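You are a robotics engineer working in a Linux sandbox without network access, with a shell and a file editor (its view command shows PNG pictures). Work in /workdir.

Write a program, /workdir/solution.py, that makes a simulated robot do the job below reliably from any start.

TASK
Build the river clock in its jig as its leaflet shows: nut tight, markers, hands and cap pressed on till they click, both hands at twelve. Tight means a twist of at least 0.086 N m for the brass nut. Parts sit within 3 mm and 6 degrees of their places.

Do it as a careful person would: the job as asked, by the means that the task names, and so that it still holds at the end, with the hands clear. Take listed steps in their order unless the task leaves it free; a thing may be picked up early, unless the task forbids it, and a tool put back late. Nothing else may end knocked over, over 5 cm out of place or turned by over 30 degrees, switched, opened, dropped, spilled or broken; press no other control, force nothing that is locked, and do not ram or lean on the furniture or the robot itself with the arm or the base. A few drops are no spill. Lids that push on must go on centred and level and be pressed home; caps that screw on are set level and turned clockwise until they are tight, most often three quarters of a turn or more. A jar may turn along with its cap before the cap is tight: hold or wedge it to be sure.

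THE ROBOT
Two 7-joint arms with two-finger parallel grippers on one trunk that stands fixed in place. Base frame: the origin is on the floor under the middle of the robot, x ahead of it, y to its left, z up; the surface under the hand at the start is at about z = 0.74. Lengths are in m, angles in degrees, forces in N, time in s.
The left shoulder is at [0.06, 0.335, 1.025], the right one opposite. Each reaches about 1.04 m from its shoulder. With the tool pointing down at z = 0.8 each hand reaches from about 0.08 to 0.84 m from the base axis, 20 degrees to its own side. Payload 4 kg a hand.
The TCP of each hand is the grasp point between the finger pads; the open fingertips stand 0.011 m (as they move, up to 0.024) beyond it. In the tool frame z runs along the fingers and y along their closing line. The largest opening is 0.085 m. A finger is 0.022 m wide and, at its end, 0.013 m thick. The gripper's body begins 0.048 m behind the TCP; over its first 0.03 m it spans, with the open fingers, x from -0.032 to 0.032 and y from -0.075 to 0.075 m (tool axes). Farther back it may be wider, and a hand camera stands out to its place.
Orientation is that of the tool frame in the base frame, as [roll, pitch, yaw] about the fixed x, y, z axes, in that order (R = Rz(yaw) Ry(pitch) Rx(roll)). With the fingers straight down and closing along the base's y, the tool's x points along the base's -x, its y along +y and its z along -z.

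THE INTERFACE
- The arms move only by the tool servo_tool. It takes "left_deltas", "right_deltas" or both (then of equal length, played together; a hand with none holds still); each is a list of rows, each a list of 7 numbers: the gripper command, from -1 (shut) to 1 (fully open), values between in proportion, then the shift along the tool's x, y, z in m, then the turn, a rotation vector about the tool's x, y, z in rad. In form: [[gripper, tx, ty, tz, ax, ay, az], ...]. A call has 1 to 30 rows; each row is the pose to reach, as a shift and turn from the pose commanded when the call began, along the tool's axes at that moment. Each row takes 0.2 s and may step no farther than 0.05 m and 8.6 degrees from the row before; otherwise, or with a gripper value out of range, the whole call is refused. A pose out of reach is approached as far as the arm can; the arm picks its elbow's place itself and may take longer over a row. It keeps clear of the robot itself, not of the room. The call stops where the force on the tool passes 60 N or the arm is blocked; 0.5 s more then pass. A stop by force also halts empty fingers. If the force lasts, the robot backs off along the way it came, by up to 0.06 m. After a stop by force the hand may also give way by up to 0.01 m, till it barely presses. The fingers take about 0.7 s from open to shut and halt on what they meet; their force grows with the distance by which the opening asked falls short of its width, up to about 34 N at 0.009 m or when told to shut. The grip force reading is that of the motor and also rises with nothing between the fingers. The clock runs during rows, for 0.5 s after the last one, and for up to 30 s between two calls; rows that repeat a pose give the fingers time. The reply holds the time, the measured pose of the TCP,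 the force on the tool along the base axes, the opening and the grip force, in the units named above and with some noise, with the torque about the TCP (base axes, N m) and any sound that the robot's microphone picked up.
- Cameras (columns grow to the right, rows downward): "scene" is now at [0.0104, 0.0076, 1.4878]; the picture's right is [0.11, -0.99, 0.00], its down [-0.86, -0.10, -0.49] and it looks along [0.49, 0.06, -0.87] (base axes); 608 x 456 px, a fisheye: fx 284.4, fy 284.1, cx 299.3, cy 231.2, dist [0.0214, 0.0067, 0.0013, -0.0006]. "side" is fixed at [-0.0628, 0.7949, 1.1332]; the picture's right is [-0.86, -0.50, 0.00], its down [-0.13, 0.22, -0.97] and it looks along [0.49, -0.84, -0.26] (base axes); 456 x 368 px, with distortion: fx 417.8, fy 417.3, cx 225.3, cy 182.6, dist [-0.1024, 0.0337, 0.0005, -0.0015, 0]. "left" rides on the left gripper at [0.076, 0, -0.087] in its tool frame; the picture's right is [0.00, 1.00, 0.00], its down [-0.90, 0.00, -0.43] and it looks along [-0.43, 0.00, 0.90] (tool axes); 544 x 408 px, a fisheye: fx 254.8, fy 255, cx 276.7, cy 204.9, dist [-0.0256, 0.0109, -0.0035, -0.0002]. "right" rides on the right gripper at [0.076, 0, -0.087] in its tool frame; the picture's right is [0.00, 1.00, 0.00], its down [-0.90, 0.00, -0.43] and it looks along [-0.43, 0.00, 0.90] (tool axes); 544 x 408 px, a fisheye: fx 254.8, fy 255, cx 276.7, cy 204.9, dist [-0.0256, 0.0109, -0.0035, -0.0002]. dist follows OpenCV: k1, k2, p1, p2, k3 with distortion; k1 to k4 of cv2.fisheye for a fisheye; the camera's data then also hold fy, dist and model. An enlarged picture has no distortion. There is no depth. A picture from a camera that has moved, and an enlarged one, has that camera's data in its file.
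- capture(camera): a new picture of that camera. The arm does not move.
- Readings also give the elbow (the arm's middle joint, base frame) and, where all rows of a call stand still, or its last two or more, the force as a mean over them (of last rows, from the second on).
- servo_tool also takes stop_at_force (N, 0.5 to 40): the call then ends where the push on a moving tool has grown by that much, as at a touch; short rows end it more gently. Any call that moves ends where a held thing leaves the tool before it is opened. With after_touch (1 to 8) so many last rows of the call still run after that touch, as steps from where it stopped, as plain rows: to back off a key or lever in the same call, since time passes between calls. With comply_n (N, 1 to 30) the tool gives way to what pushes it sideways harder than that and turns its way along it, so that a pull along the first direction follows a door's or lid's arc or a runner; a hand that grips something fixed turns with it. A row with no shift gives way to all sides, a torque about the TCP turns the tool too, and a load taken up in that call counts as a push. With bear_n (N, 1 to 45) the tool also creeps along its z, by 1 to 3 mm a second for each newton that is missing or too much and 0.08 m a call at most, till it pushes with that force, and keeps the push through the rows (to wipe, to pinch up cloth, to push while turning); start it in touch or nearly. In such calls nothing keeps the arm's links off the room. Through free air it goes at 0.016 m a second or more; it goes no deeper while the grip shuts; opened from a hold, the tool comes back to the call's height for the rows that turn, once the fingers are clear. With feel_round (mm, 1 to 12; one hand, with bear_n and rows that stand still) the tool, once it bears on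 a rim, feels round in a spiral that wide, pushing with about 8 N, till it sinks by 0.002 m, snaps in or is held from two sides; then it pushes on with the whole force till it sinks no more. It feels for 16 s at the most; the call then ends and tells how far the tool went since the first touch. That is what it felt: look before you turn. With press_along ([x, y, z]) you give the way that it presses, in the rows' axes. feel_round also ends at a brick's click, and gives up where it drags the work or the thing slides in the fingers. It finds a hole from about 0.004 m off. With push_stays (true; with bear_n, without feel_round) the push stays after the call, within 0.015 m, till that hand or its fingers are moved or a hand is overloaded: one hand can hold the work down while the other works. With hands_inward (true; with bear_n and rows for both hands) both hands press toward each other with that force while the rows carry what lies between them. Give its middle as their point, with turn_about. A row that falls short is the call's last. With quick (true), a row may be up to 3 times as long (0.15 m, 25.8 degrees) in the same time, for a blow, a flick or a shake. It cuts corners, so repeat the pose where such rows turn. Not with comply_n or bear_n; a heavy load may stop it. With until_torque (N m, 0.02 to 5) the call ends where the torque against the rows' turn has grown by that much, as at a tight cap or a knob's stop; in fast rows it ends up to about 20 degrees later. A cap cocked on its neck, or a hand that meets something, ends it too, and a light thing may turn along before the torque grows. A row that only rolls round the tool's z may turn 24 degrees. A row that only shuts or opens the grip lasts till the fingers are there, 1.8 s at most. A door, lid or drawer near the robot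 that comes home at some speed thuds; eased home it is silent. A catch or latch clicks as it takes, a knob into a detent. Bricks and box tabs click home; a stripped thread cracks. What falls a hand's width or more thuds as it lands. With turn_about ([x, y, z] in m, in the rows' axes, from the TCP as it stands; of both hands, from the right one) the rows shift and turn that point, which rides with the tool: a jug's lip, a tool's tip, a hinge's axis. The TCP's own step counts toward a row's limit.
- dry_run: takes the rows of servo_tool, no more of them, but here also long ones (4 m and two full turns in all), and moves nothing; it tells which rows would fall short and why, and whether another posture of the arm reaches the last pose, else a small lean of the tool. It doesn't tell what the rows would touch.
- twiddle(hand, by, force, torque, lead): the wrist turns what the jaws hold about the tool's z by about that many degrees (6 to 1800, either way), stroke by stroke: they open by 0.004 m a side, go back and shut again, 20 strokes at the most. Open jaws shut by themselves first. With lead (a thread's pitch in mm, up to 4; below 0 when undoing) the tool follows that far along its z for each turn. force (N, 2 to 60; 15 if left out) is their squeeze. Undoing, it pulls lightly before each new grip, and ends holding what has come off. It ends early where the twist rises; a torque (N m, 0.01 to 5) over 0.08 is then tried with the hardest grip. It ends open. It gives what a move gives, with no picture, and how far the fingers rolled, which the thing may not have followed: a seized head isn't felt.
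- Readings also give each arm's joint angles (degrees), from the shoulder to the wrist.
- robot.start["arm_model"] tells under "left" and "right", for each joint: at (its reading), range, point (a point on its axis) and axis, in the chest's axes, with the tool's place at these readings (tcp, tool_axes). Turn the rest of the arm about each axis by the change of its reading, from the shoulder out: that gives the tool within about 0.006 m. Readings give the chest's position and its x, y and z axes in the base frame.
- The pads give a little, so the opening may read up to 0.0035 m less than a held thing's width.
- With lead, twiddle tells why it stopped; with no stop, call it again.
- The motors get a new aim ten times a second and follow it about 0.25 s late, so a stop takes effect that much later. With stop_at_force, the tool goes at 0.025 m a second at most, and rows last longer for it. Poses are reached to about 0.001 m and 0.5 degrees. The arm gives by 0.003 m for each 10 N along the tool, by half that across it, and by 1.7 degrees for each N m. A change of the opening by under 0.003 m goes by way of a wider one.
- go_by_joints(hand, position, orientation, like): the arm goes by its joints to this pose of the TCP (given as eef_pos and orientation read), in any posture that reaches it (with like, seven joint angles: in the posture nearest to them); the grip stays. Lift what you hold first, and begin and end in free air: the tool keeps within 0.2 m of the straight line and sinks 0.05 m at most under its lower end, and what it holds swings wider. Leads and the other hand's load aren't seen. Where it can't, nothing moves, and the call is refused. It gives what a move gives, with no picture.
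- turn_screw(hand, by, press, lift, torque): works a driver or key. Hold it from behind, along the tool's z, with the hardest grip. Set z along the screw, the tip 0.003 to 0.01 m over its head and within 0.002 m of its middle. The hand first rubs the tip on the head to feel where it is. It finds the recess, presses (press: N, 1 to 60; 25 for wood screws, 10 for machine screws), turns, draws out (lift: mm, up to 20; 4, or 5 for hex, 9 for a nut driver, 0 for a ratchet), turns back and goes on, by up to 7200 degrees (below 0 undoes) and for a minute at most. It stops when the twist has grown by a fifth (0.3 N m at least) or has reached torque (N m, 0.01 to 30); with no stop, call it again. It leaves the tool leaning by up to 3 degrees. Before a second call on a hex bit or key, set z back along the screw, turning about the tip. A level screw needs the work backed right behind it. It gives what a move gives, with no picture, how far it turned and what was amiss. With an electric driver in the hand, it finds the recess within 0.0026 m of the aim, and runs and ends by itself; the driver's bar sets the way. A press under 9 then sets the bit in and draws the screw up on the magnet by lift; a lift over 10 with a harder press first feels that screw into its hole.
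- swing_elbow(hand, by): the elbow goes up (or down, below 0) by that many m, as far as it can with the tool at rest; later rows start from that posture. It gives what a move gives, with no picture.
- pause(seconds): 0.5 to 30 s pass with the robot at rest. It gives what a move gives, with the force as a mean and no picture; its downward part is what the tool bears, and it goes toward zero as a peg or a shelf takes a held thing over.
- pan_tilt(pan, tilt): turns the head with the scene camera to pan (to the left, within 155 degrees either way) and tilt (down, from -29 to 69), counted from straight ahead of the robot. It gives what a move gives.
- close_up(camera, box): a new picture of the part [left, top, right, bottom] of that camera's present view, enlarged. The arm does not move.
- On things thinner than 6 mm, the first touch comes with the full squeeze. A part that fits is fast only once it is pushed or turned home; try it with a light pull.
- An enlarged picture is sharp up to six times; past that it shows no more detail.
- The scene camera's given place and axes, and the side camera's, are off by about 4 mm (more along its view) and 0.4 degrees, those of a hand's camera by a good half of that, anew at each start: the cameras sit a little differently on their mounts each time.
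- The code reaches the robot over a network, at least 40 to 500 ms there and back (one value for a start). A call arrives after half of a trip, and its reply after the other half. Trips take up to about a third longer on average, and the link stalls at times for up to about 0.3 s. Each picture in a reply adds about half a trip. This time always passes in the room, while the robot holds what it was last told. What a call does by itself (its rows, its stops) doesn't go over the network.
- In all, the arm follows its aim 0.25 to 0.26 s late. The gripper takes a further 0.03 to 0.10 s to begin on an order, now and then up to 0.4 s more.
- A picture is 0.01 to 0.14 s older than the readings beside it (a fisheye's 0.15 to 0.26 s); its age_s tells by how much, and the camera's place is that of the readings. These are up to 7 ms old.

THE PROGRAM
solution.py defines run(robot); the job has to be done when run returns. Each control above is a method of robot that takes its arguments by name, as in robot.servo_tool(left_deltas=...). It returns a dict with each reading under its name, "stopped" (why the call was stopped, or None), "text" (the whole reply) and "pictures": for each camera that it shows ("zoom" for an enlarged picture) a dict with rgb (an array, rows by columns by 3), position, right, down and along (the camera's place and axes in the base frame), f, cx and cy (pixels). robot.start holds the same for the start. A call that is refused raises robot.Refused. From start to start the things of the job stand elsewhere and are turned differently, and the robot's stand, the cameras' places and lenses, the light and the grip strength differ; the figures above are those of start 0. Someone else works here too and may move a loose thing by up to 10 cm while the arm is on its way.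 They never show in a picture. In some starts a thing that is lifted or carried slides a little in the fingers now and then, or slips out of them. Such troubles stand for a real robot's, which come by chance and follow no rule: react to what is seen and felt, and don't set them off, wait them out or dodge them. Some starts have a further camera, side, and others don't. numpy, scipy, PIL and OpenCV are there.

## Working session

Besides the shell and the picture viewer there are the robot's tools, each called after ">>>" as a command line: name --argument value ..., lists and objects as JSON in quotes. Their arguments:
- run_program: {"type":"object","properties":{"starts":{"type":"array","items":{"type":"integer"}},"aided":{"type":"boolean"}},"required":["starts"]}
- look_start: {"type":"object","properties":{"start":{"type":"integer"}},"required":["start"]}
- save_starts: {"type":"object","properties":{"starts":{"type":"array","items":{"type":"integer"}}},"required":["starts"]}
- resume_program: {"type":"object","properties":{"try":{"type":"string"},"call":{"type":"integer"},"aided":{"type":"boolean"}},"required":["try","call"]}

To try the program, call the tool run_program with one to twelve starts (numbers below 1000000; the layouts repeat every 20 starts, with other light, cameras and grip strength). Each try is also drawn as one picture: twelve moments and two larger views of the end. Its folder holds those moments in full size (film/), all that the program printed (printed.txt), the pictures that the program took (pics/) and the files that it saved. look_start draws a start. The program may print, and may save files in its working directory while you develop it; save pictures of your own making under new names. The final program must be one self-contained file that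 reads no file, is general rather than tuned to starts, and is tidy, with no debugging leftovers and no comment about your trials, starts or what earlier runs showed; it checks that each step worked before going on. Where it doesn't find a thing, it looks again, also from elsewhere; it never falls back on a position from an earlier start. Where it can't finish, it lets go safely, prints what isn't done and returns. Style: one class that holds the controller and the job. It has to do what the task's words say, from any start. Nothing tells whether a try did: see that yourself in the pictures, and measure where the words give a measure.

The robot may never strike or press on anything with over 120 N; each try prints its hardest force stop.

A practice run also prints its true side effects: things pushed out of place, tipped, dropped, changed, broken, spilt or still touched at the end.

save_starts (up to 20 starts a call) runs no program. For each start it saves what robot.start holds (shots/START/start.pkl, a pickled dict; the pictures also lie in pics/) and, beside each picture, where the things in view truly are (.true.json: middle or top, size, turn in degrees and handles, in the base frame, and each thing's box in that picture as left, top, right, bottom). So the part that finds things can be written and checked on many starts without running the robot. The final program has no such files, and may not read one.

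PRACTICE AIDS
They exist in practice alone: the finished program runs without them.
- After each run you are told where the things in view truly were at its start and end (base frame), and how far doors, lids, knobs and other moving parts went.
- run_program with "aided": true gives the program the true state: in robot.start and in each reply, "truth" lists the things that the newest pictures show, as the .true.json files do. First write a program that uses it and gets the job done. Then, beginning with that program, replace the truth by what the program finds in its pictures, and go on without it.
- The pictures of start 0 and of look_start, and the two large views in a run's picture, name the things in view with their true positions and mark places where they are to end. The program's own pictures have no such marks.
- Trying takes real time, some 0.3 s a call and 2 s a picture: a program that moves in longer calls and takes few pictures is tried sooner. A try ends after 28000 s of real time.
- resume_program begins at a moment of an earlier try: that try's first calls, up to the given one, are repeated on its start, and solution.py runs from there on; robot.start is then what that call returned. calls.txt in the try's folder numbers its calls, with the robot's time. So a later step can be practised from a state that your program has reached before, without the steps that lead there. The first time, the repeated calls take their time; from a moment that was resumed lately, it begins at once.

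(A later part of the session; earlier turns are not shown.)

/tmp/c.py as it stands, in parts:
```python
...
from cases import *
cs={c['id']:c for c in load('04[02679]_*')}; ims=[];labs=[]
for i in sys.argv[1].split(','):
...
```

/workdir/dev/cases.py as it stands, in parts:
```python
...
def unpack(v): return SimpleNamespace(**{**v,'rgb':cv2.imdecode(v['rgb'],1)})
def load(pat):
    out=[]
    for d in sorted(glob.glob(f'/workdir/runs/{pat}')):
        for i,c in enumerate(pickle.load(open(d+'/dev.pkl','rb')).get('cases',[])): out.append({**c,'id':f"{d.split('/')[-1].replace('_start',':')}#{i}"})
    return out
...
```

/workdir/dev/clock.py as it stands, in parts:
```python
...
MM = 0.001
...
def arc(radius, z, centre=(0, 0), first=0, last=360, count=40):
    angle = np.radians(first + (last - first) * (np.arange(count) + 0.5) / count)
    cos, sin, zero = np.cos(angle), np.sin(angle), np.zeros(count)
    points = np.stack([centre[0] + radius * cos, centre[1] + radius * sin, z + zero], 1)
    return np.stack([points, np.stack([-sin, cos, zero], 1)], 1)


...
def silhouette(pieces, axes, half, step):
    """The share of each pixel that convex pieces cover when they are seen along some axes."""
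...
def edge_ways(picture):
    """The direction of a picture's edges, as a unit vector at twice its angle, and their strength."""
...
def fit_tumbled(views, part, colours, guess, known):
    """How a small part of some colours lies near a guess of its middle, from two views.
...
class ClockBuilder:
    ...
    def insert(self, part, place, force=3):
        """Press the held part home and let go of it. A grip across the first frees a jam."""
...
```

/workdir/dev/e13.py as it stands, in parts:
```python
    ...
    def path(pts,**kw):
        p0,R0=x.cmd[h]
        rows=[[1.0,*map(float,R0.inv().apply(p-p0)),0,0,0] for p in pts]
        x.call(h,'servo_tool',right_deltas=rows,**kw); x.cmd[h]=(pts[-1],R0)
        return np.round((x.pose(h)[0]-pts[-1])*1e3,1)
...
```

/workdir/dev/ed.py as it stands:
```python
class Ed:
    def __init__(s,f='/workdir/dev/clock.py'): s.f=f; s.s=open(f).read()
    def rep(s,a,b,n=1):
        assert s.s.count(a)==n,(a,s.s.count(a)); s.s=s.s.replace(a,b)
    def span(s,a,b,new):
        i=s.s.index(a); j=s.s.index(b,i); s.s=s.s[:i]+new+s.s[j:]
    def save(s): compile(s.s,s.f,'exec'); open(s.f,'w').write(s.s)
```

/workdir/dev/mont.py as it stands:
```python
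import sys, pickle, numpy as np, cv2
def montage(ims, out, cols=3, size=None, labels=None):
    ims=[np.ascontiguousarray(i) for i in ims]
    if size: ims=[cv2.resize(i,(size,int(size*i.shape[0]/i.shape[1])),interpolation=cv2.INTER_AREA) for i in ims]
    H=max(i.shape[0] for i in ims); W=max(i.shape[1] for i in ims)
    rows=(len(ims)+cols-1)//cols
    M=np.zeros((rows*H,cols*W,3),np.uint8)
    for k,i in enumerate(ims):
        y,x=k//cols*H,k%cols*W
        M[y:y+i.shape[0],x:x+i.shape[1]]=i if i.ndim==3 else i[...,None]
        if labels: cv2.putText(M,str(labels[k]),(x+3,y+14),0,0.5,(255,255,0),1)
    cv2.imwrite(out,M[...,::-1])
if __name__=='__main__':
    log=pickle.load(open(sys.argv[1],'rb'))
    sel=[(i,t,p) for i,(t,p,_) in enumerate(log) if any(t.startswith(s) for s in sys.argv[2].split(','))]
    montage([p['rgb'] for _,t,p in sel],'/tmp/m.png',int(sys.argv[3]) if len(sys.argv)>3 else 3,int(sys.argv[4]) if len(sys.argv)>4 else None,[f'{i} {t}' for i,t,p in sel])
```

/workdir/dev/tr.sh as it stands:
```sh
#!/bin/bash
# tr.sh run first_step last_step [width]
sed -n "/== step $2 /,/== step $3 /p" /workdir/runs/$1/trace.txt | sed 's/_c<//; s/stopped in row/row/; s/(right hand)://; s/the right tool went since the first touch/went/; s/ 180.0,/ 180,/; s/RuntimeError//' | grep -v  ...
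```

```bash
cd /workdir; cat /tmp/c.py; cat dev/tv.py; sed -i 's/04\[02679\]/0[45]?/' /tmp/c.py; python3 /tmp/c.py "052:56#2,052:56#4,052:56#5,052:53#4,052:53#8,052:53#2"
```

```text
import sys; sys.path.insert(0,'/workdir/dev')
from cases import *
cs={c['id']:c for c in load('04[02679]_*')}; ims=[];labs=[]
for i in sys.argv[1].split(','):
    c=cs[i]; part=getattr(clock,c['part']); views=[unpack(v) for v in c['views']]
    f=fit_tumbled(views,part,c['colours'].astype(float),c['guess'],[(getattr(clock,n),q) for n,q in c['known']]) if len(sys.argv)>2 else SimpleNamespace(**c['found'])
    ims.append(tiles(views,part,f,240)); labs.append(f"{i} {c['part'][:3]} s{f.score:.2f} e{f.evidence:.0f} t{f.tilt:.0f} r{getattr(f,'roll',0)}")
montage(ims,'/tmp/m.png',3,None,labs)
import sys,pickle; sys.path.insert(0,'/workdir/dev')
from cases import *
cv2.setNumThreads(1)
rows={r[0]:r for r in pickle.load(open('/tmp/feat.pkl','rb'))}
cs=[]
for c in load('04[0267]_*'):
    r=rows.get(c['id']); t=None; tilt=None
    if c['truth'] and np.linalg.norm(c['truth'][0]['centre']-c['guess'])<0.03: t=np.array(c['truth'][0]['centre']); tilt=c['truth'][0]['tilt']
    elif '1009' in c['id']:
        t=np.array([.4845,-.028,.7455] if int(c['id'].split('#')[1])<59 else [.489,-.020,.7455]); tilt=76
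        if np.linalg.norm(t-c['guess'])>0.03: t=None
    elif r and r[3][:,1].mean()>0.55 and r[2]>0.15: t=r[4]; tilt=r[7]
    if t is None and not (r and r[2]>0.2): continue
    if c['part']=='RUBBER' and r and r[2]>0.58: continue
    cs.append((c,t,tilt))
for par in eval(sys.argv[1]):
    good=[];bad=[];false=[]
    for c,t,tilt in cs:
        part=getattr(clock,c['part'])
        f=fit_tumbled([unpack(v) for v in c['views']],part,c['colours'].astype(float),c['guess'],[(getattr(clock,n),q) for n,q in c['known']])
        if t is None: false.append((round(float(f.score),2),c['id']))
        elif np.linalg.norm(f.middle-t)<0.0055 and abs(abs(f.tilt)-abs(tilt))<25: good.append(f.score)
        else: bad.append(f"{c['id'][1:]} {c['part'][:3]} s{f.score:.2f} d{np.linalg.norm(f.middle-t)*1000:.0f} t{f.tilt:.0f}/{tilt:.0f}")
    print(par,'good',len(good),np.round(sorted(good)[:5],2),'\n bad',bad,'\n false',sorted(false)[-6:],flush=True)Traceback (most recent call last):
  File "/tmp/c.py", line 3, in <module>
    cs={c['id']:c for c in load('0[45]?_*')}; ims=[];labs=[]
                           ~~~~^^^^^^^^^^^^
  File "/workdir/dev/cases.py", line 10, in load
    for i,c in enumerate(pickle.load(open(d+'/dev.pkl','rb')).get('cases',[])): out.append({**c,'id':f"{d.split('/')[-1].replace('_start',':')}#{i}"})
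                                     ~~~~^^^^^^^^^^^^^^^^^^^
FileNotFoundError: [Errno 2] No such file or directory: '/workdir/runs/041_start4/dev.pkl'
```

View /tmp/m.png

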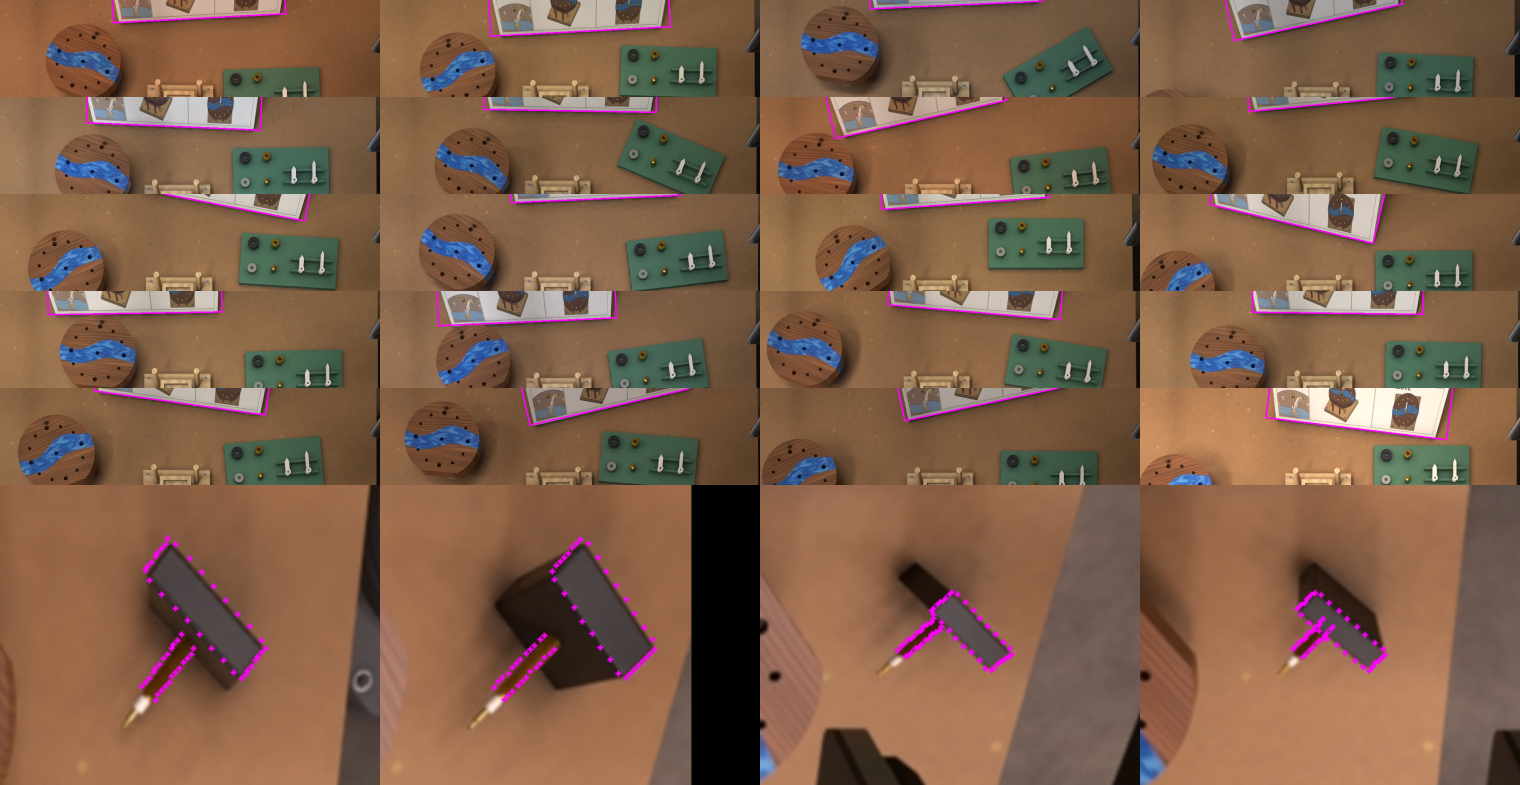

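```bash
cd /workdir; sed -n 1,14p dev/cases.py; python3 - <<'E'
s=open('/tmp/c.py').read()
s=s.replace("cs={c['id']:c for c in load('0[45]?_*')}","cs={c['id']:c for r in {i.split('#')[0] for i in sys.argv[1].split(',')} for c in load(r.replace(':','_start'))}")
open('/tmp/c.py','w').write(s)
E
python3 /tmp/c.py "052:56#2,052:56#4,052:56#5,052:53#4,052:53#8,052:53#2"
```

```text
"""cases.py RUNGLOB [from] [to] [refit]: montage of the tumbled fits"""
import sys,pickle,glob,time,cv2,numpy as np
sys.path.insert(0,'/workdir/dev')
import clock; from clock import *
from mont import montage
def unpack(v): return SimpleNamespace(**{**v,'rgb':cv2.imdecode(v['rgb'],1)})
def load(pat):
    out=[]
    for d in sorted(glob.glob(f'/workdir/runs/{pat}')):
        for i,c in enumerate(pickle.load(open(d+'/dev.pkl','rb')).get('cases',[])): out.append({**c,'id':f"{d.split('/')[-1].replace('_start',':')}#{i}"})
    return out
def tiles(views,part,f,size=190):
    ims=[]
    for v in views:
```

View /tmp/m.png

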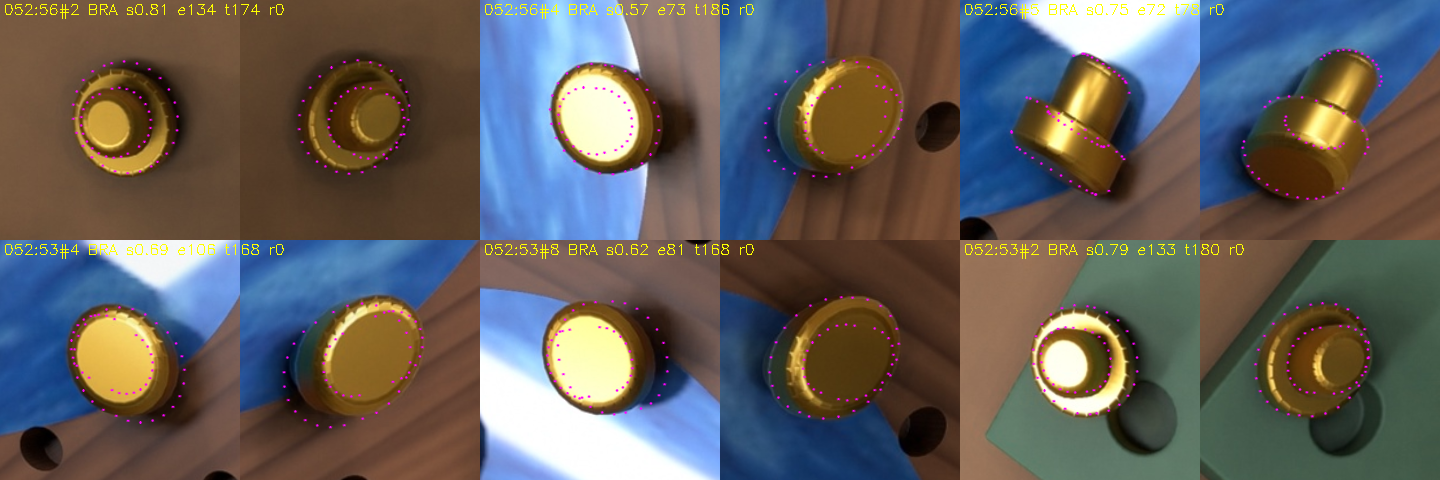

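```bash
cd /workdir; cat > /tmp/e.py <<'E'
import sys; sys.path.insert(0,'/workdir/dev')
from ed import Ed
e=Ed()
e.rep('''            stem_in_front = pieces[1:] if part.stem and axes[2, 2] > 0.7 else []
            ways, strength = edge_ways(mask + silhouette(stem_in_front, axes, size, step))
''','''            in_front = [ends[int(axes[2, 2] > 0)]] if part.stem and abs(axes[2, 2]) > 0.7 else []
            ways, strength = edge_ways(mask + silhouette(in_front, axes, size, step))
''')
e.rep('''    size = np.linalg.norm(np.concatenate(pieces), axis=1).max() + 3 * MM
''','''    ends = (arc(0.77 * part.radius, part.top)[:, 0] - part.middle, pieces[-1])
    size = np.linalg.norm(np.concatenate(pieces), axis=1).max() + 3 * MM
''')
e.save()
E
python3 /tmp/e.py; cat > /tmp/mv.py <<'E'
import sys; sys.path.insert(0,'/workdir/dev')
from cases import *
from multiprocessing import Pool
cv2.setNumThreads(1)
cs=[c for p in ('047_*','049_*','052_start5[36]') for c in load(p) if c['part'] in ('BRASS','MAPLE') and c['found']['score']>0.5 and abs(c['found']['up'][2])>0.6]
def one(c):
    f=fit_tumbled([unpack(v) for v in c['views']],getattr(clock,c['part']),c['colours'].astype(float),c['guess'],[(getattr(clock,n),q) for n,q in c['known']]); o=c['found']
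    return f"{c['id'][1:]} {c['part'][0]} t{o['tilt']:.0f}>{f.tilt:.0f} z{o['middle'][2]*1000:.0f}>{f.middle[2]*1000:.0f} s{f.score:.2f}"
if __name__=='__main__':
    print(len(cs)); print('; '.join(Pool(2).map(one,cs)))
E
time OMP_NUM_THREADS=1 python3 /tmp/mv.py; dev/tr.sh 052_start53 11 12 150 | grep -B5 "left the tool;  the meas" | grep -v "PLAN\|TUMBLED" | head -30
```

```text
93
47:1001#7 M t0>0 z834>834 s0.72; 47:1004#2 M t0>0 z836>836 s0.71; 49:1000#0 B t0>0 z763>762 s0.83; 49:1000#1 B t6>0 z836>836 s0.78; 49:1005#0 M t0>0 z765>765 s0.72; 49:1007#0 B t180>180 z750>750 s0.78; 49:1007#2 B t-6>0 z833>834 s0.79; 49:1009#3 M t0>-6 z754>755 s0.79; 49:31#1 B t0>0 z833>834 s0.79; 49:31#2 B t36>36 z758>758 s0.80; 49:31#3 B t0>0 z835>835 s0.78; 49:31#4 M t6>12 z834>835 s0.67; 49:31#5 M t12>12 z834>833 s0.74; 49:31#6 M t6>6 z832>832 s0.69; 49:31#7 M t18>18 z835>836 s0.63; 49:31#8 M t12>12 z831>831 s0.68; 49:31#9 M t12>12 z830>830 s0.69; 49:31#10 M t12>12 z832>832 s0.72; 49:31#15 M t0>0 z835>835 s0.74; 49:31#16 M t-6>6 z757>758 s0.66; 49:31#17 M t174>174 z834>834 s0.63; 49:31#19 M t0>0 z835>835 s0.70; 49:31#20 M t168>174 z833>834 s0.60; 49:31#22 M t0>0 z833>834 s0.73; 49:31#23 M t12>18 z741>739 s0.57; 49:31#24 M t180>180 z834>834 s0.69; 49:31#26 M t0>0 z834>834 s0.70; 49:31#28 M t180>180 z834>834 s0.77; 49:31#30 M t180>180 z833>833 s0.79; 49:31#32 M t12>12 z835>835 s0.74; 49:33#0 B t48>48 z832>832 s0.81; 49:33#1 B t0>0 z834>835 s0.79; 49:33#4 B t6>0 z835>836 s0.78; 49:33#5 M t6>-6 z767>766 s0.54; 49:33#8 M t138>138 z836>836 s0.80; 49:33#9 M t180>180 z835>835 s0.76; 49:33#11 M t0>0 z835>836 s0.75; 49:33#12 M t0>12 z765>764 s0.75; 49:33#13 M t12>6 z837>837 s0.68; 49:35#2 B t30>0 z838>837 s0.78; 49:35#4 B t12>0 z835>836 s0.78; 49:35#10 B t6>12 z740>740 s0.76; 49:35#11 B t6>174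 z827>833 s0.79; 49:35#12 B t0>174 z828>835 s0.78; 49:35#13 B t6>180 z830>837 s0.73; 49:35#14 B t12>180 z828>835 s0.75; 49:35#15 B t18>12 z828>828 s0.72; 49:35#16 B t162>180 z832>835 s0.71; 49:35#18 B t6>0 z835>836 s0.78; 49:35#21 M t0>12 z757>756 s0.76; 49:35#25 M t0>0 z756>755 s0.76; 49:35#27 M t0>0 z836>836 s0.71; 49:35#41 M t180>6 z835>828 s0.70; 49:35#43 M t0>0 z836>836 s0.70; 49:35#47 M t174>174 z834>834 s0.79; 49:35#49 M t12>12 z836>836 s0.74; 49:36#4 B t12>6 z756>755 s0.84; 49:37#0 B t0>6 z765>765 s0.82; 49:37#3 B t30>0 z838>837 s0.80; 49:37#5 B t12>0 z835>835 s0.79; 49:37#6 M t6>18 z758>758 s0.68; 49:37#7 M t180>180 z836>836 s0.69; 49:37#9 M t0>0 z836>837 s0.74; 49:37#11 M t180>180 z835>834 s0.64; 49:37#13 M t0>0 z836>837 s0.74; 49:37#14 M t174>174 z837>837 s0.67; 49:37#16 M t0>0 z835>836 s0.72; 49:37#17 M t18>18 z758>758 s0.79; 49:37#18 M t18>18 z755>755 s0.78; 49:37#25 M t0>0 z837>837 s0.74; 49:37#26 M t6>6 z759>760 s0.75; 49:37#27 M t0>6 z757>757 s0.75; 52:53#0 B t180>6 z748>742 s0.81; 52:53#1 B t174>12 z762>756 s0.80; 52:53#2 B t180>6 z762>755 s0.79; 52:53#4 B t168>6 z843>838 s0.78; 52:53#6 B t168>6 z843>838 s0.76; 52:53#8 B t168>0 z840>835 s0.77; 52:53#10 B t168>0 z839>834 s0.80; 52:53#12 B t186>6 z843>836 s0.78; 52:53#14 B t168>0 z840>835 s0.77; 52:53#16 B t168>0 z840>835 s0.79; 52:56#2 B t174>12 z749>742 s0.81; 52:56#4 B t186>0 z841>835 s0.74; 52:56#6 B t168>0 z840>834 s0.70; 52:56#8 B t162>0 z841>835 s0.76; 52:56#10 B t174>0 z841>835 s0.74; 52:56#12 B t174>0 z841>834 s0.78; 52:56#14 B t168>0 z842>836 s0.78; 52:56#16 B t174>6 z843>836 s0.72; 52:56#19 B t180>6 z841>834 s0.67; 52:56#52 B t168>0 z839>834 s0.79; 52:56#54 B t174>6 z842>835 s0.81
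213 t612.5 settle<travel r [409.1 -98.0 811.8] 179.9,0.0,89.8 F[-0.3 -0.2 -0.6] op26.3
    FIT#47 see<grasp score 0.51 at [407.5 -97.1 756.0] yaw 90.0 d [0.0 1.4 0.0] 0.0
215 t615.7 settle<descend r [408.0 -97.0 779.8] 179.9,0.0,89.8 F[-0.3 0.5 0.6] op26.3
217 t618.8 settle<descend r [408.0 -97.2 781.8] 179.9,0.0,89.8 F[0.3 -0.7 0.3] op26.7
218 t620.0 grip<take r [408.0 -97.1 782.0] 179.9,0.0,89.8 F[-0.2 0.2 0.9] op16.1
221 t625.5 settle<bring r [404.4 -17.7 875.3] 179.8,-0.2,89.9 F[-0.3 -0.2 -0.2] op0.3 row 11  the held thing left the tool;  the measured one
real	2m39.020s
user	4m55.972s
sys	0m1.414s
```

```bash
cd /workdir; wc -l dev/clock.py; sed -n 1,520p dev/clock.py
```

```text
1892 dev/clock.py
"""Build the river clock in its jig, step by step as its leaflet shows.

The left hand sets the movement and the dial, the right hand all the small parts. Things are
first spotted in a top view of the bench, then measured by fitting their outlines to close-ups
of a hand camera, and at last set home by touch. A part that slips out of the fingers is found
by what has changed in the pictures, stood up again and then set like any other.

Lengths are in m and angles in degrees. The pose of a thing is [x, y, z, yaw]; the yaw of the
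jig and of the dial points to twelve o'clock. The yaw of a tool is that of its x axis.
"""

import itertools
from contextlib import suppress
from functools import partial
from types import SimpleNamespace

import cv2
import numpy as np
from scipy import ndimage, signal
from scipy.optimize import linear_sum_assignment
from scipy.spatial.transform import Rotation

MM = 0.001
UP = np.array([0.0, 0.0, 1.0])
TRIES = 12

# The robot.
FULL_OPENING = 0.085
CAMERA_PLACE = np.array([0.076, 0.0, -0.087])
CAMERA_TURN = Rotation.from_euler("zy", [90, -25.5], degrees=True)
INWARD = {"left": -90, "right": 90}
PARKING = {"left": (0.4, 0.52, 1.04), "right": (0.45, -0.27, 1.04)}
ELBOW_UP = [10, 15, 0, 95, 0, 70, 90]
SHOULDER, UPPER_ARM, FOREARM, WRIST = np.array([0.06, -0.335, 1.025]), 0.421, 0.314, 0.31
ELBOW_BOUND = -0.33
LEAN_YAW, LEAST_LEAN, MOST_LEAN, EDGE_ROLL = 124, -20, 66, 38

# Heights of the bench and of what stands on it.
BENCH = 0.74
BOARD = BENCH + 8 * MM
HOLDER = BENCH + 14 * MM
TRAY = BENCH + 16 * MM
POCKET = BENCH + 49 * MM
RISER = BENCH + 50 * MM
POSTS = BENCH + 68 * MM
FACE = BENCH + 86 * MM
THREAD_TOP = BENCH + 95 * MM
SHAFT_TIP = BENCH + 113 * MM
CRUISE = BENCH + 175 * MM

# Sizes of the large parts.
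CASE_WIDTH, CASE_HEIGHT, BUSH_WIDTH = 56 * MM, 16 * MM, 8 * MM
DIAL_RADIUS, DIAL_THICKNESS, HOUR_RADIUS = 90 * MM, 18 * MM, 63 * MM
BLADE_THICKNESS, JIG_BERTH = 3 * MM, 0.135
CLASP_GAP, CLASP_LEAN, CLASP_FORCE = 35 * MM, 22, 12
PIN_ROOM = 1.5 * MM
NUT_TORQUE, NUT_LEAD = 0.13, 1.0
PRESS_FORCE, PINCH_LEAN = 17, 10

# The least score of an outline that counts as found; the cosine of a tilt that counts as upright.
FOUND = 0.25
STANDS = 0.94


def small_part(looks, tilts, blade=(), **millimetres):
    """Describe a small part. Its origin lies under its head or hub, on its axis.

    looks: its length, width (mm), brightness and redness in a top view of its tray
    tilts: those at which it may come to rest after a fall
    blade: half width, shoulder and tip of a clock hand (mm)
    radius, wall, bore: the shape of its head or hub; top: its height with chamfer or dome
    socket: radius of the hole in its underside
    stem, shank: length and radius of a marker's stem
    seat: height of its origin over the bench once it is home
    bite: height of the gripping fingertips over its origin
    entry: how near to its seat it must be to have found its hole or shaft
    """
    sizes = {"bore": 0, "socket": millimetres.get("bore", 0), "stem": 0, "shank": 0,
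             "top": millimetres["wall"], **millimetres}
    part = SimpleNamespace(looks=np.array(looks), tilts=tilts, blade=np.array(blade) * MM,
                           **{name: size * MM for name, size in sizes.items()})
    part.seat += BENCH
    part.thin = part.wall < 4 * MM
    part.middle = np.array([part.blade[2] - part.radius if blade else 0, 0,
                            part.top - part.stem]) / 2
    return part


RING, PEG, BLADE, DOME = range(0, 91, 18), range(0, 181, 18), range(-30, 31, 15), (0, 90, 162)
RUBBER = small_part((27, 26, -0.5, 0.13), RING, radius=14, wall=3, bore=4.25,
                    seat=65, bite=-6, entry=12)
STEEL = small_part((23.5, 23, 0.6, 0.2), RING, radius=11.5, wall=2, bore=4.25,
                   seat=86, bite=-5, entry=7)
NUT = small_part((21, 19, 0.3, 1.3), RING, radius=9.4, wall=6, bore=4.25,
                 seat=88, bite=-2.5, entry=9)
BRASS = small_part((17.5, 16.5, 0.45, 1.15), PEG, radius=8, wall=5.5, top=7, stem=10, shank=4.6,
                   seat=86, bite=0.8, entry=6.8)
MAPLE = small_part((14.5, 13, 0.75, 0.53), PEG, radius=6, wall=5.5, top=7, stem=10, shank=3.3,
                   seat=86, bite=0.8, entry=6.8)
HOUR = small_part((45, 16, 0.9, 0.2), BLADE, (5.3, 29, 37.8), radius=6.7, wall=6.5, bore=2.8,
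                  seat=95.3, bite=1, entry=4)
MINUTE = small_part((58, 16, 0.9, 0.2), BLADE, (3.9, 43, 51.5), radius=6.7, wall=6.5, bore=2.0,
                    seat=102.2, bite=1, entry=4)
CAP = small_part((14.5, 13, 0.45, 1.1), DOME, radius=6.3, wall=6.3, top=8, socket=1.3,
                 seat=108.3, bite=0.8, entry=3)


def without(parts, part):
    """A list of parts with one less of a kind."""
    index = [kind is part for kind in parts].index(True)
    return parts[:index] + parts[index + 1:]


# --- Geometry ------------------------------------------------------------------------------------

def tool(yaw, lean=0, roll=0):
    """The orientation of a tool whose fingers point down, and by a lean toward its camera."""
    return Rotation.from_euler("xyz", [180 + roll, -lean, yaw], degrees=True)


def yaw_of(turn):
    return turn.as_euler("xyz", degrees=True)[2]


def lean_of(turn):
    return -turn.as_euler("xyz", degrees=True)[1]


def yawed(angle):
    return Rotation.from_euler("z", angle, degrees=True)


def tumbled(yaw, tilt, roll):
    """The orientation of a part whose top is tilted toward its yaw."""
    return Rotation.from_euler("ZYX", [yaw, tilt, roll], degrees=True)


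def toward(angle):
    return yawed(angle).apply([1.0, 0.0, 0.0])


def bearing(vector):
    return float(np.degrees(np.arctan2(vector[1], vector[0])))


def wrap(angle, period=360):
    return (angle + period / 2) % period - period / 2


def unit(vector):
    return vector / np.linalg.norm(vector)


def at(point, z):
    """The point at another height."""
    return np.array([point[0], point[1], z])


def apart(a, b):
    """The level distance between two points."""
    return float(np.hypot(a[0] - b[0], a[1] - b[1]))


def outside(point, low, high):
    """The level distance of a point from the rectangle between two corners."""
    return apart(point, np.clip(point[:2], low, high))


def through(eye, point, z):
    """Where the line of sight from an eye through a point reaches a height."""
    return eye + (point - eye) * (z - eye[2]) / (point[..., 2:] - eye[2])


def fingertip(opening):
    """How far the fingertips stand beyond the TCP at an opening."""
    return np.sqrt(0.057 ** 2 - (opening / 2 - 0.0055) ** 2) - 0.0324


def line(hand, corners, step):
    """Evenly spaced tool poses along some others; the wrist turns the way that it has room for."""
    middle, poses = np.array([180, 0, INWARD[hand] / 2]), []
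    for (start, first), (end, last) in zip(corners, corners[1:]):
        a, b = (middle + wrap(turn.as_euler("xyz", degrees=True) - middle) for turn in (first, last))
        count = int(max(np.linalg.norm(end - start) / step, np.linalg.norm(b - a) / 7)) + 1
        poses += [(start + (end - start) * share,
                   Rotation.from_euler("xyz", a + (b - a) * share, degrees=True))
                  for share in np.arange(1, count + 1) / count]
    return poses


def strain(place, turn):
    """How hard a pose is for the right arm: too far, too near, or with an awkward wrist."""
    fingers = turn.apply(UP)
    span = place - WRIST * fingers - SHOULDER
    length, way = np.linalg.norm(span), unit(span)
    along = min((length ** 2 + UPPER_ARM ** 2 - FOREARM ** 2) / (2 * length), UPPER_ARM)
    elbow = along * way + np.sqrt(UPPER_ARM ** 2 - along ** 2) * unit(UP - way[2] * way)
    bend = np.degrees(np.arccos(unit(span - elbow) @ fingers))
    lean = np.degrees(np.arccos(min(1, -fingers[2])))
    return (max(0, length - 0.71, 0.28 - length) / MM + max(0, bend - 108, min(lean, 42 - bend))
            + max(0, ELBOW_BOUND - 0.01 - SHOULDER[1] - elbow[1]) / MM)


def block(centre, top, radius=0, half=(0, 0), yaw=0, bottom=0):
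    """An obstacle: an upright box, widened all round by a radius."""
    return SimpleNamespace(centre=np.array(centre[:2]), top=top, bottom=bottom, radius=radius,
                           half=np.array(half), axes=yawed(yaw).as_matrix()[:2, :2])


# The bench ends on the right.
KEEP_OUT = block((0.5, -0.7), BENCH + 0.8, half=(0.6, 0.23))


def part_block(part, pose):
    return block(pose[:3] + part.middle[0] * toward(pose[3]), pose[2] + part.top, part.radius,
                 (part.middle[0], 0), pose[3])


def beside(obstacle, points):
    """The level distance of points from an obstacle, below 0 inside it."""
    out = np.abs((points[..., :2] - obstacle.centre) @ obstacle.axes) - obstacle.half
    return np.linalg.norm(out.clip(0), axis=-1) + out.max(-1).clip(None, 0) - obstacle.radius


def overlap(obstacles, points, margin=0):
    """How deep points lie in the obstacles, with a margin at their sides."""
    z = points[..., 2]
    return np.max([np.min([margin - beside(one, points), one.top - z, z - one.bottom], 0)
                   for one in obstacles], 0).clip(0)


def gripper_hull(gap):
    """Points of the gripper and its camera in tool axes, from the middle between the fingertips."""
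    inner = gap / 2 / MM
    sections = [(0, 11, inner, inner + 10), (7, 11, inner, inner + 13), (16, 11, inner, inner + 13),
                (30, 12, inner, inner + 20), (50, 20, 0, inner + 38), (72, 34, 0, 70),
                (100, 40, 0, 70), (140, 48, 0, 60), (200, 50, 0, 50), (270, 55, 0, 55)]
    points = [(x, side * y, -back) for back, deep, near, far in sections for side in (-1, 1)
              for x in np.linspace(-deep, deep, 6 if near else 3) for y in np.linspace(near, far, 4)]
    points += itertools.product((70, 100), (-30, 0, 30), (-90, -130, -180))
    return np.array(points) * MM


# --- Outlines: rows of a point and the direction of the edge there, in a thing's own frame -------

def arc(radius, z, centre=(0, 0), first=0, last=360, count=40):
    angle = np.radians(first + (last - first) * (np.arange(count) + 0.5) / count)
    cos, sin, zero = np.cos(angle), np.sin(angle), np.zeros(count)
    points = np.stack([centre[0] + radius * cos, centre[1] + radius * sin, z + zero], 1)
    return np.stack([points, np.stack([-sin, cos, zero], 1)], 1)


def chain(corners, count=8):
    corners = np.array(corners, float)
    share = (np.arange(count)[:, None] + 0.5) / count
    return np.concatenate([
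        np.stack([a + (b - a) * share, np.tile(unit(b - a), (count, 1))], 1)
        for a, b in zip(corners, corners[1:])])


def frame(near, far, side, z):
    return chain([(near, -side, z), (far, -side, z), (far, side, z), (near, side, z),
                  (near, -side, z)], 12)


def jig_outline():
    posts = [arc(7 * MM, 67 * MM, (49.5 * MM * x, 49.5 * MM * y), count=10)
             for x in (-1, 1) for y in (-1, 1)]
    rims = [frame(-half, half, half, 54 * MM) for half in (28.7 * MM, 37.8 * MM)]
    return np.concatenate([frame(-99.5 * MM, 80.5 * MM, 85 * MM, 16 * MM), *rims, *posts])


def case_outline(eye):
    """The movement's black case against its ground, as seen from eye."""
    half, chamfer, sides = CASE_WIDTH / 2, 1.5 * MM, []
    for angle in (0, 90, 180, 270):
        z = chamfer if eye @ toward(angle) > half else CASE_HEIGHT - chamfer
        sides.append(chain(yawed(angle).apply([(half, -0.9 * half, z), (half, 0.9 * half, z)]), 16))
    return np.concatenate(sides)


def toppled_outline(tilt):
    """The upper side of the case and the bush of a movement that has fallen toward its yaw."""
    half, high = CASE_WIDTH / 2, CASE_HEIGHT / 2
    corners = [(-half, -high), (half, -high), (half, high), (-half, high), (-half, -high)]
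    edges = [chain([(-half, y, z) for y, z in corners])]
    edges += [chain([(0, y, high), (0, y, THREAD_TOP - POCKET - high)], 12)
              for y in (-BUSH_WIDTH / 2, BUSH_WIDTH / 2)]
    return np.concatenate(edges) @ tumbled(0, tilt, 0).as_matrix().T


def hole_radius(hour):
    return 3.65 * MM if hour % 3 else 5 * MM


def marker(hour):
    return MAPLE if hour % 3 else BRASS


def dial_outline(marked=False):
    """The round part of the dial's rim, and its holes or the markers in them."""
    edges = [arc(DIAL_RADIUS, 0, first=-150, last=150, count=90)]
    for hour in range(12):
        radius, z = (marker(hour).radius, 3 * MM) if marked else (hole_radius(hour), 0)
        edges.append(arc(radius, z, HOUR_RADIUS * toward(-30 * hour), count=8))
    return np.concatenate(edges)


def blade_outline(part, z):
    half, shoulder, tip = part.blade
    corners = [(part.radius, half), (shoulder, half), (tip, 0), (shoulder, -half),
               (part.radius, -half)]
    return chain([(*corner, z) for corner in corners])


def part_outline(part, eye):
    """An upright small part as seen from eye."""
    if part.blade.size:
        edges = [arc(part.radius, part.wall, count=24), blade_outline(part, BLADE_THICKNESS)]
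    else:
        near = bearing(eye)
        edges = [arc(part.radius, part.wall, first=near + 90, last=near + 270, count=24),
                 arc(part.radius, 0, first=near - 90, last=near + 90, count=16)]
    if part.bore:
        edges.append(arc(part.bore, part.wall, count=16))
    return np.concatenate(edges)


def solids(part):
    """Points that span each convex piece of a small part, about its middle."""
    profiles = [[(part.radius, 0), (part.radius, part.wall),
                 (part.radius + part.wall - part.top, part.top)]]
    if part.stem:
        profiles.append([(part.shank, 0), (part.shank, MM - part.stem),
                         (part.shank - MM, -part.stem)])
    pieces = [np.concatenate([arc(*ring, count=24) for ring in rings]) for rings in profiles]
    if part.blade.size:
        pieces.append(np.concatenate([blade_outline(part, z) for z in (0, BLADE_THICKNESS)]))
    return [piece[:, 0] - part.middle for piece in pieces]


def finger_outline(opening):
    """The pads' ends in the tool frame."""
    inner, z, half = opening / 2 - 0.4 * MM, fingertip(opening) - 2.5 * MM, 11 * MM
    outer = inner + 7.5 * MM
    return np.concatenate([
        chain([(half, side * outer, z - 5 * MM), (half, side * outer, z), (half, side * inner, z),
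               (-half, side * inner, z), (-half, side * inner, z - 18 * MM)])
        for side in (-1, 1)])


# --- Pictures ------------------------------------------------------------------------------------

def project(view, points):
    """The pixels of points in a close-up."""
    ray = (points - view.origin) @ view.axes
    return (view.centre + view.f * ray[..., :2] / np.maximum(ray[..., 2:], MM)).astype("f4")


def placed(outline, poses):
    """Both ends of every small piece of an outline, for every pose."""
    x, y, z = np.moveaxis(np.stack([outline[:, 0], outline[:, 0] + outline[:, 1] * MM], 1), -1, 0)
    yaw = np.radians(poses[:, 3, None, None])
    cos, sin = np.cos(yaw), np.sin(yaw)
    turned = np.stack([cos * x - sin * y, sin * x + cos * y, z + 0 * yaw], -1)
    return turned + poses[:, None, None, :3]


def edge_tensor(view, blur):
    """The squares of a picture's gradients, at a blur in pixels."""
    blur = max(1.2, blur)
    soft = cv2.GaussianBlur(np.log(view.rgb.astype("f4") + 12), (0, 0), blur)
    du, dv = (cv2.Sobel(soft, -1, *order, scale=blur / 8) for order in ((1, 0), (0, 1)))
    return np.dstack([(du * du).mean(2), (du * dv).mean(2), (dv * dv).mean(2)])


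def edge_scores(view, tensor, outline, poses):
    """How well the picture's edges run along the outline, for every pose."""
    ends = project(view, placed(outline, poses))
    way = ends[:, :, 1] - ends[:, :, 0]
    u, v = np.moveaxis(way / (np.linalg.norm(way, axis=-1, keepdims=True) + 1e-9), -1, 0)
    sample = cv2.remap(tensor, np.ascontiguousarray(ends[:, :, 0]), None, cv2.INTER_LINEAR)
    uu, uv, vv = np.moveaxis(sample, -1, 0)
    along = uu * u * u + 2 * uv * u * v + vv * v * v
    across, along = np.sqrt(np.abs(uu + vv - along)), np.sqrt(np.abs(along))
    return (across / (across + 0.06) - along / (along + 0.06)).mean(1)


def fit(view, outline, guess, spans, step):
    """The pose within spans of a guess at which an outline fits a view best, and its score."""
    best, spans = np.array(guess, float), np.array(spans, float)
    pixels = view.f / ((best[:3] + outline[:, 0].mean(0) - view.origin) @ view.axes[:, 2])
    scale = np.array([1, 1, 1, np.degrees(1 / np.hypot(*outline[:, 0, :2].T).max())])
    while True:
        tensor = edge_tensor(view, 0.7 * step * pixels)
        counts = np.ceil(spans / (step * scale) - 1e-6).astype(int)
        grid = np.array(list(itertools.product(*(range(-n, n + 1) for n in counts))))
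        poses = best + grid * step * scale
        batches = np.array_split(poses, len(poses) * len(outline) // 100000 + 1)
        scores = np.concatenate([edge_scores(view, tensor, outline, batch) for batch in batches])
        best = poses[scores.argmax()]
        if step * pixels < 0.5 or step < 0.1 * MM:
            return best, float(scores.max())
        spans, step = (spans > 0) * scale * step, step / 2


def fit_solid(view, outline_from, guess, spans, step):
    """Like fit, for an outline that depends on where in the thing's frame it is seen from."""
    def outline(pose):
        return outline_from(yawed(-pose[3]).apply(view.origin - pose[:3]))

    rough, _ = fit(view, outline(np.array(guess)), guess, spans, step)
    finer = np.where(np.array(spans) > 0, [step, step, step, 3], 0)
    return fit(view, outline(rough), rough, finer, step / 2)


def colour_bins(rgb):
    """The brightness and hues of pixels, as indices into a palette."""
    red, green, blue = np.moveaxis(np.log(rgb + 12.0), -1, 0)
    bins = [(green - 2.4) * 8, (red - green + 1) * 24, (blue - green + 2.4) * 14]
    return tuple(one.astype(int).clip(0, 47) for one in bins)


def palette(rgb):
    """How common each colour is among some pixels."""
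    counts = np.zeros((48, 48, 48))
    np.add.at(counts, colour_bins(rgb), 1)
    return ndimage.gaussian_filter(counts / counts.sum(), (2, 0.8, 1))


def facing(view, point, down, half, step):
    """What a view shows within half of a point, square to the line of sight, a step a pixel."""
    sight, count = unit(point - view.origin), int(half / step)
    axes = np.array([np.cross(down, sight), down, sight]).T
    rows, columns = np.mgrid[-count:count + 1, -count:count + 1] * step
    points = point + np.dstack([columns, rows]) @ axes[:, :2].T
    pixels = view.f * step / np.linalg.norm(point - view.origin)
    soft = cv2.GaussianBlur(view.rgb, (0, 0), max(0.3, 0.4 * pixels))
    rgb = cv2.remap(soft, project(view, points), None, cv2.INTER_LINEAR,
                    borderMode=cv2.BORDER_REPLICATE)
    return SimpleNamespace(rgb=rgb, points=points, axes=axes)


def silhouette(pieces, axes, half, step):
    """The share of each pixel that convex pieces cover when they are seen along some axes."""
    count = int(half / step)
    mask = np.zeros((2 * count + 1, 2 * count + 1), "u1")
    for piece in pieces:
        corners = cv2.convexHull((16 * (count + piece @ axes[:, :2] / step)).astype("i4"))
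        cv2.fillConvexPoly(mask, corners, 255, cv2.LINE_AA, 4)
    return mask.astype("f4") / 255


def part_mask(part, pieces, axes, half, step):
    """The silhouette of a small part's pieces without the mouth of its bore."""
    mask = silhouette(pieces, axes, half, step)
    radius, z = (part.bore, part.wall) if axes[2, 2] < 0 else (part.socket, 0)
    if radius and abs(axes[2, 2]) > 0.3:
        mask *= 1 - silhouette([arc(radius, z)[:, 0] - part.middle], axes, half, step)
    return mask


def part_palette(view, part, pose):
    """The colours of an upright part's head or hub in a view."""
    middle = pose[:3] + yawed(pose[3]).apply(part.middle)
    sizes = (0.035, 0.3 * MM)
    patch = facing(view, middle, unit(np.cross(middle - view.origin, [1, 0, 0])), *sizes)
    mask = part_mask(part, solids(part)[:1], yawed(-pose[3]).as_matrix() @ patch.axes, *sizes)
    return palette(patch.rgb[cv2.erode(mask, np.ones((5, 5))) > 0.9])


def edge_ways(picture):
    """The direction of a picture's edges, as a unit vector at twice its angle, and their strength."""
    soft = cv2.GaussianBlur(picture, (0, 0), 1)
    du, dv = (np.atleast_3d(cv2.Sobel(soft, -1, *order, scale=1 / 8)) for order in ((1, 0), (0, 1)))
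    doubled = np.dstack([(du * du - dv * dv).mean(2), (2 * du * dv).mean(2)])
    square = np.linalg.norm(doubled, axis=2, keepdims=True)
    return doubled / (square + 1e-12), np.sqrt(square)


def socket_depth(view, face):
    """How much darker than all round it the darkest spot near the middle of a face is."""
    patch = facing(view, face, unit(np.cross(face - view.origin, [1, 0, 0])), 6 * MM, 0.2 * MM)
    grey = cv2.GaussianBlur(np.log(patch.rgb + 12.0).mean(2), (0, 0), 1.5).ravel()
    points = patch.points.reshape(-1, 3)
    darkest = np.where(np.linalg.norm(points - face, axis=1) < 2.5 * MM, grey, np.inf).argmin()
    ring = np.abs(np.linalg.norm(points - points[darkest], axis=1) - 2.5 * MM) < 0.5 * MM
    return np.percentile(grey[ring], 10) - grey[darkest]


def covered(view, points, known):
    """Which points are in line of sight with known parts, given as pairs with their poses."""
    hidden = np.zeros(points.shape[:-1], bool)
    for part, pose in known:
        behind = through(view.origin, points, pose[2] + part.top / 2)
        hidden |= beside(part_block(part, pose), behind) < 3 * MM
    return hidden


def fit_tumbled(views, part, colours, guess, known):
    """How a small part of some colours lies near a guess of its middle, from two views.

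    Its silhouette is matched with the edges and the colours of both views at once. They are turned
    so that the part has to be in the same row in both.
    """
    def features(view, common):
        patch = facing(view, guess, down, size + span, step)
        own, other = (shares[colour_bins(patch.rgb)] for shares in (colours + 1e-6, common))
        ways, strength = edge_ways(np.log(patch.rgb.astype("f4") + 12))
        likeness = (own - other) / (own + other) * colours.any()
        patch.layers = np.dstack([ways * strength / (strength + 0.01), likeness]).astype("f4")
        patch.layers[covered(view, patch.points, known)] = 0
        return patch

    def match(yaw, tilt, roll):
        turn, maps, edges, hues = tumbled(yaw, tilt, roll), [], [], []
        for patch in patches:
            axes = turn.as_matrix().T @ patch.axes
            mask = part_mask(part, pieces, axes, size, step)
            in_front = [ends[int(axes[2, 2] > 0)]] if part.stem and abs(axes[2, 2]) > 0.7 else []
```

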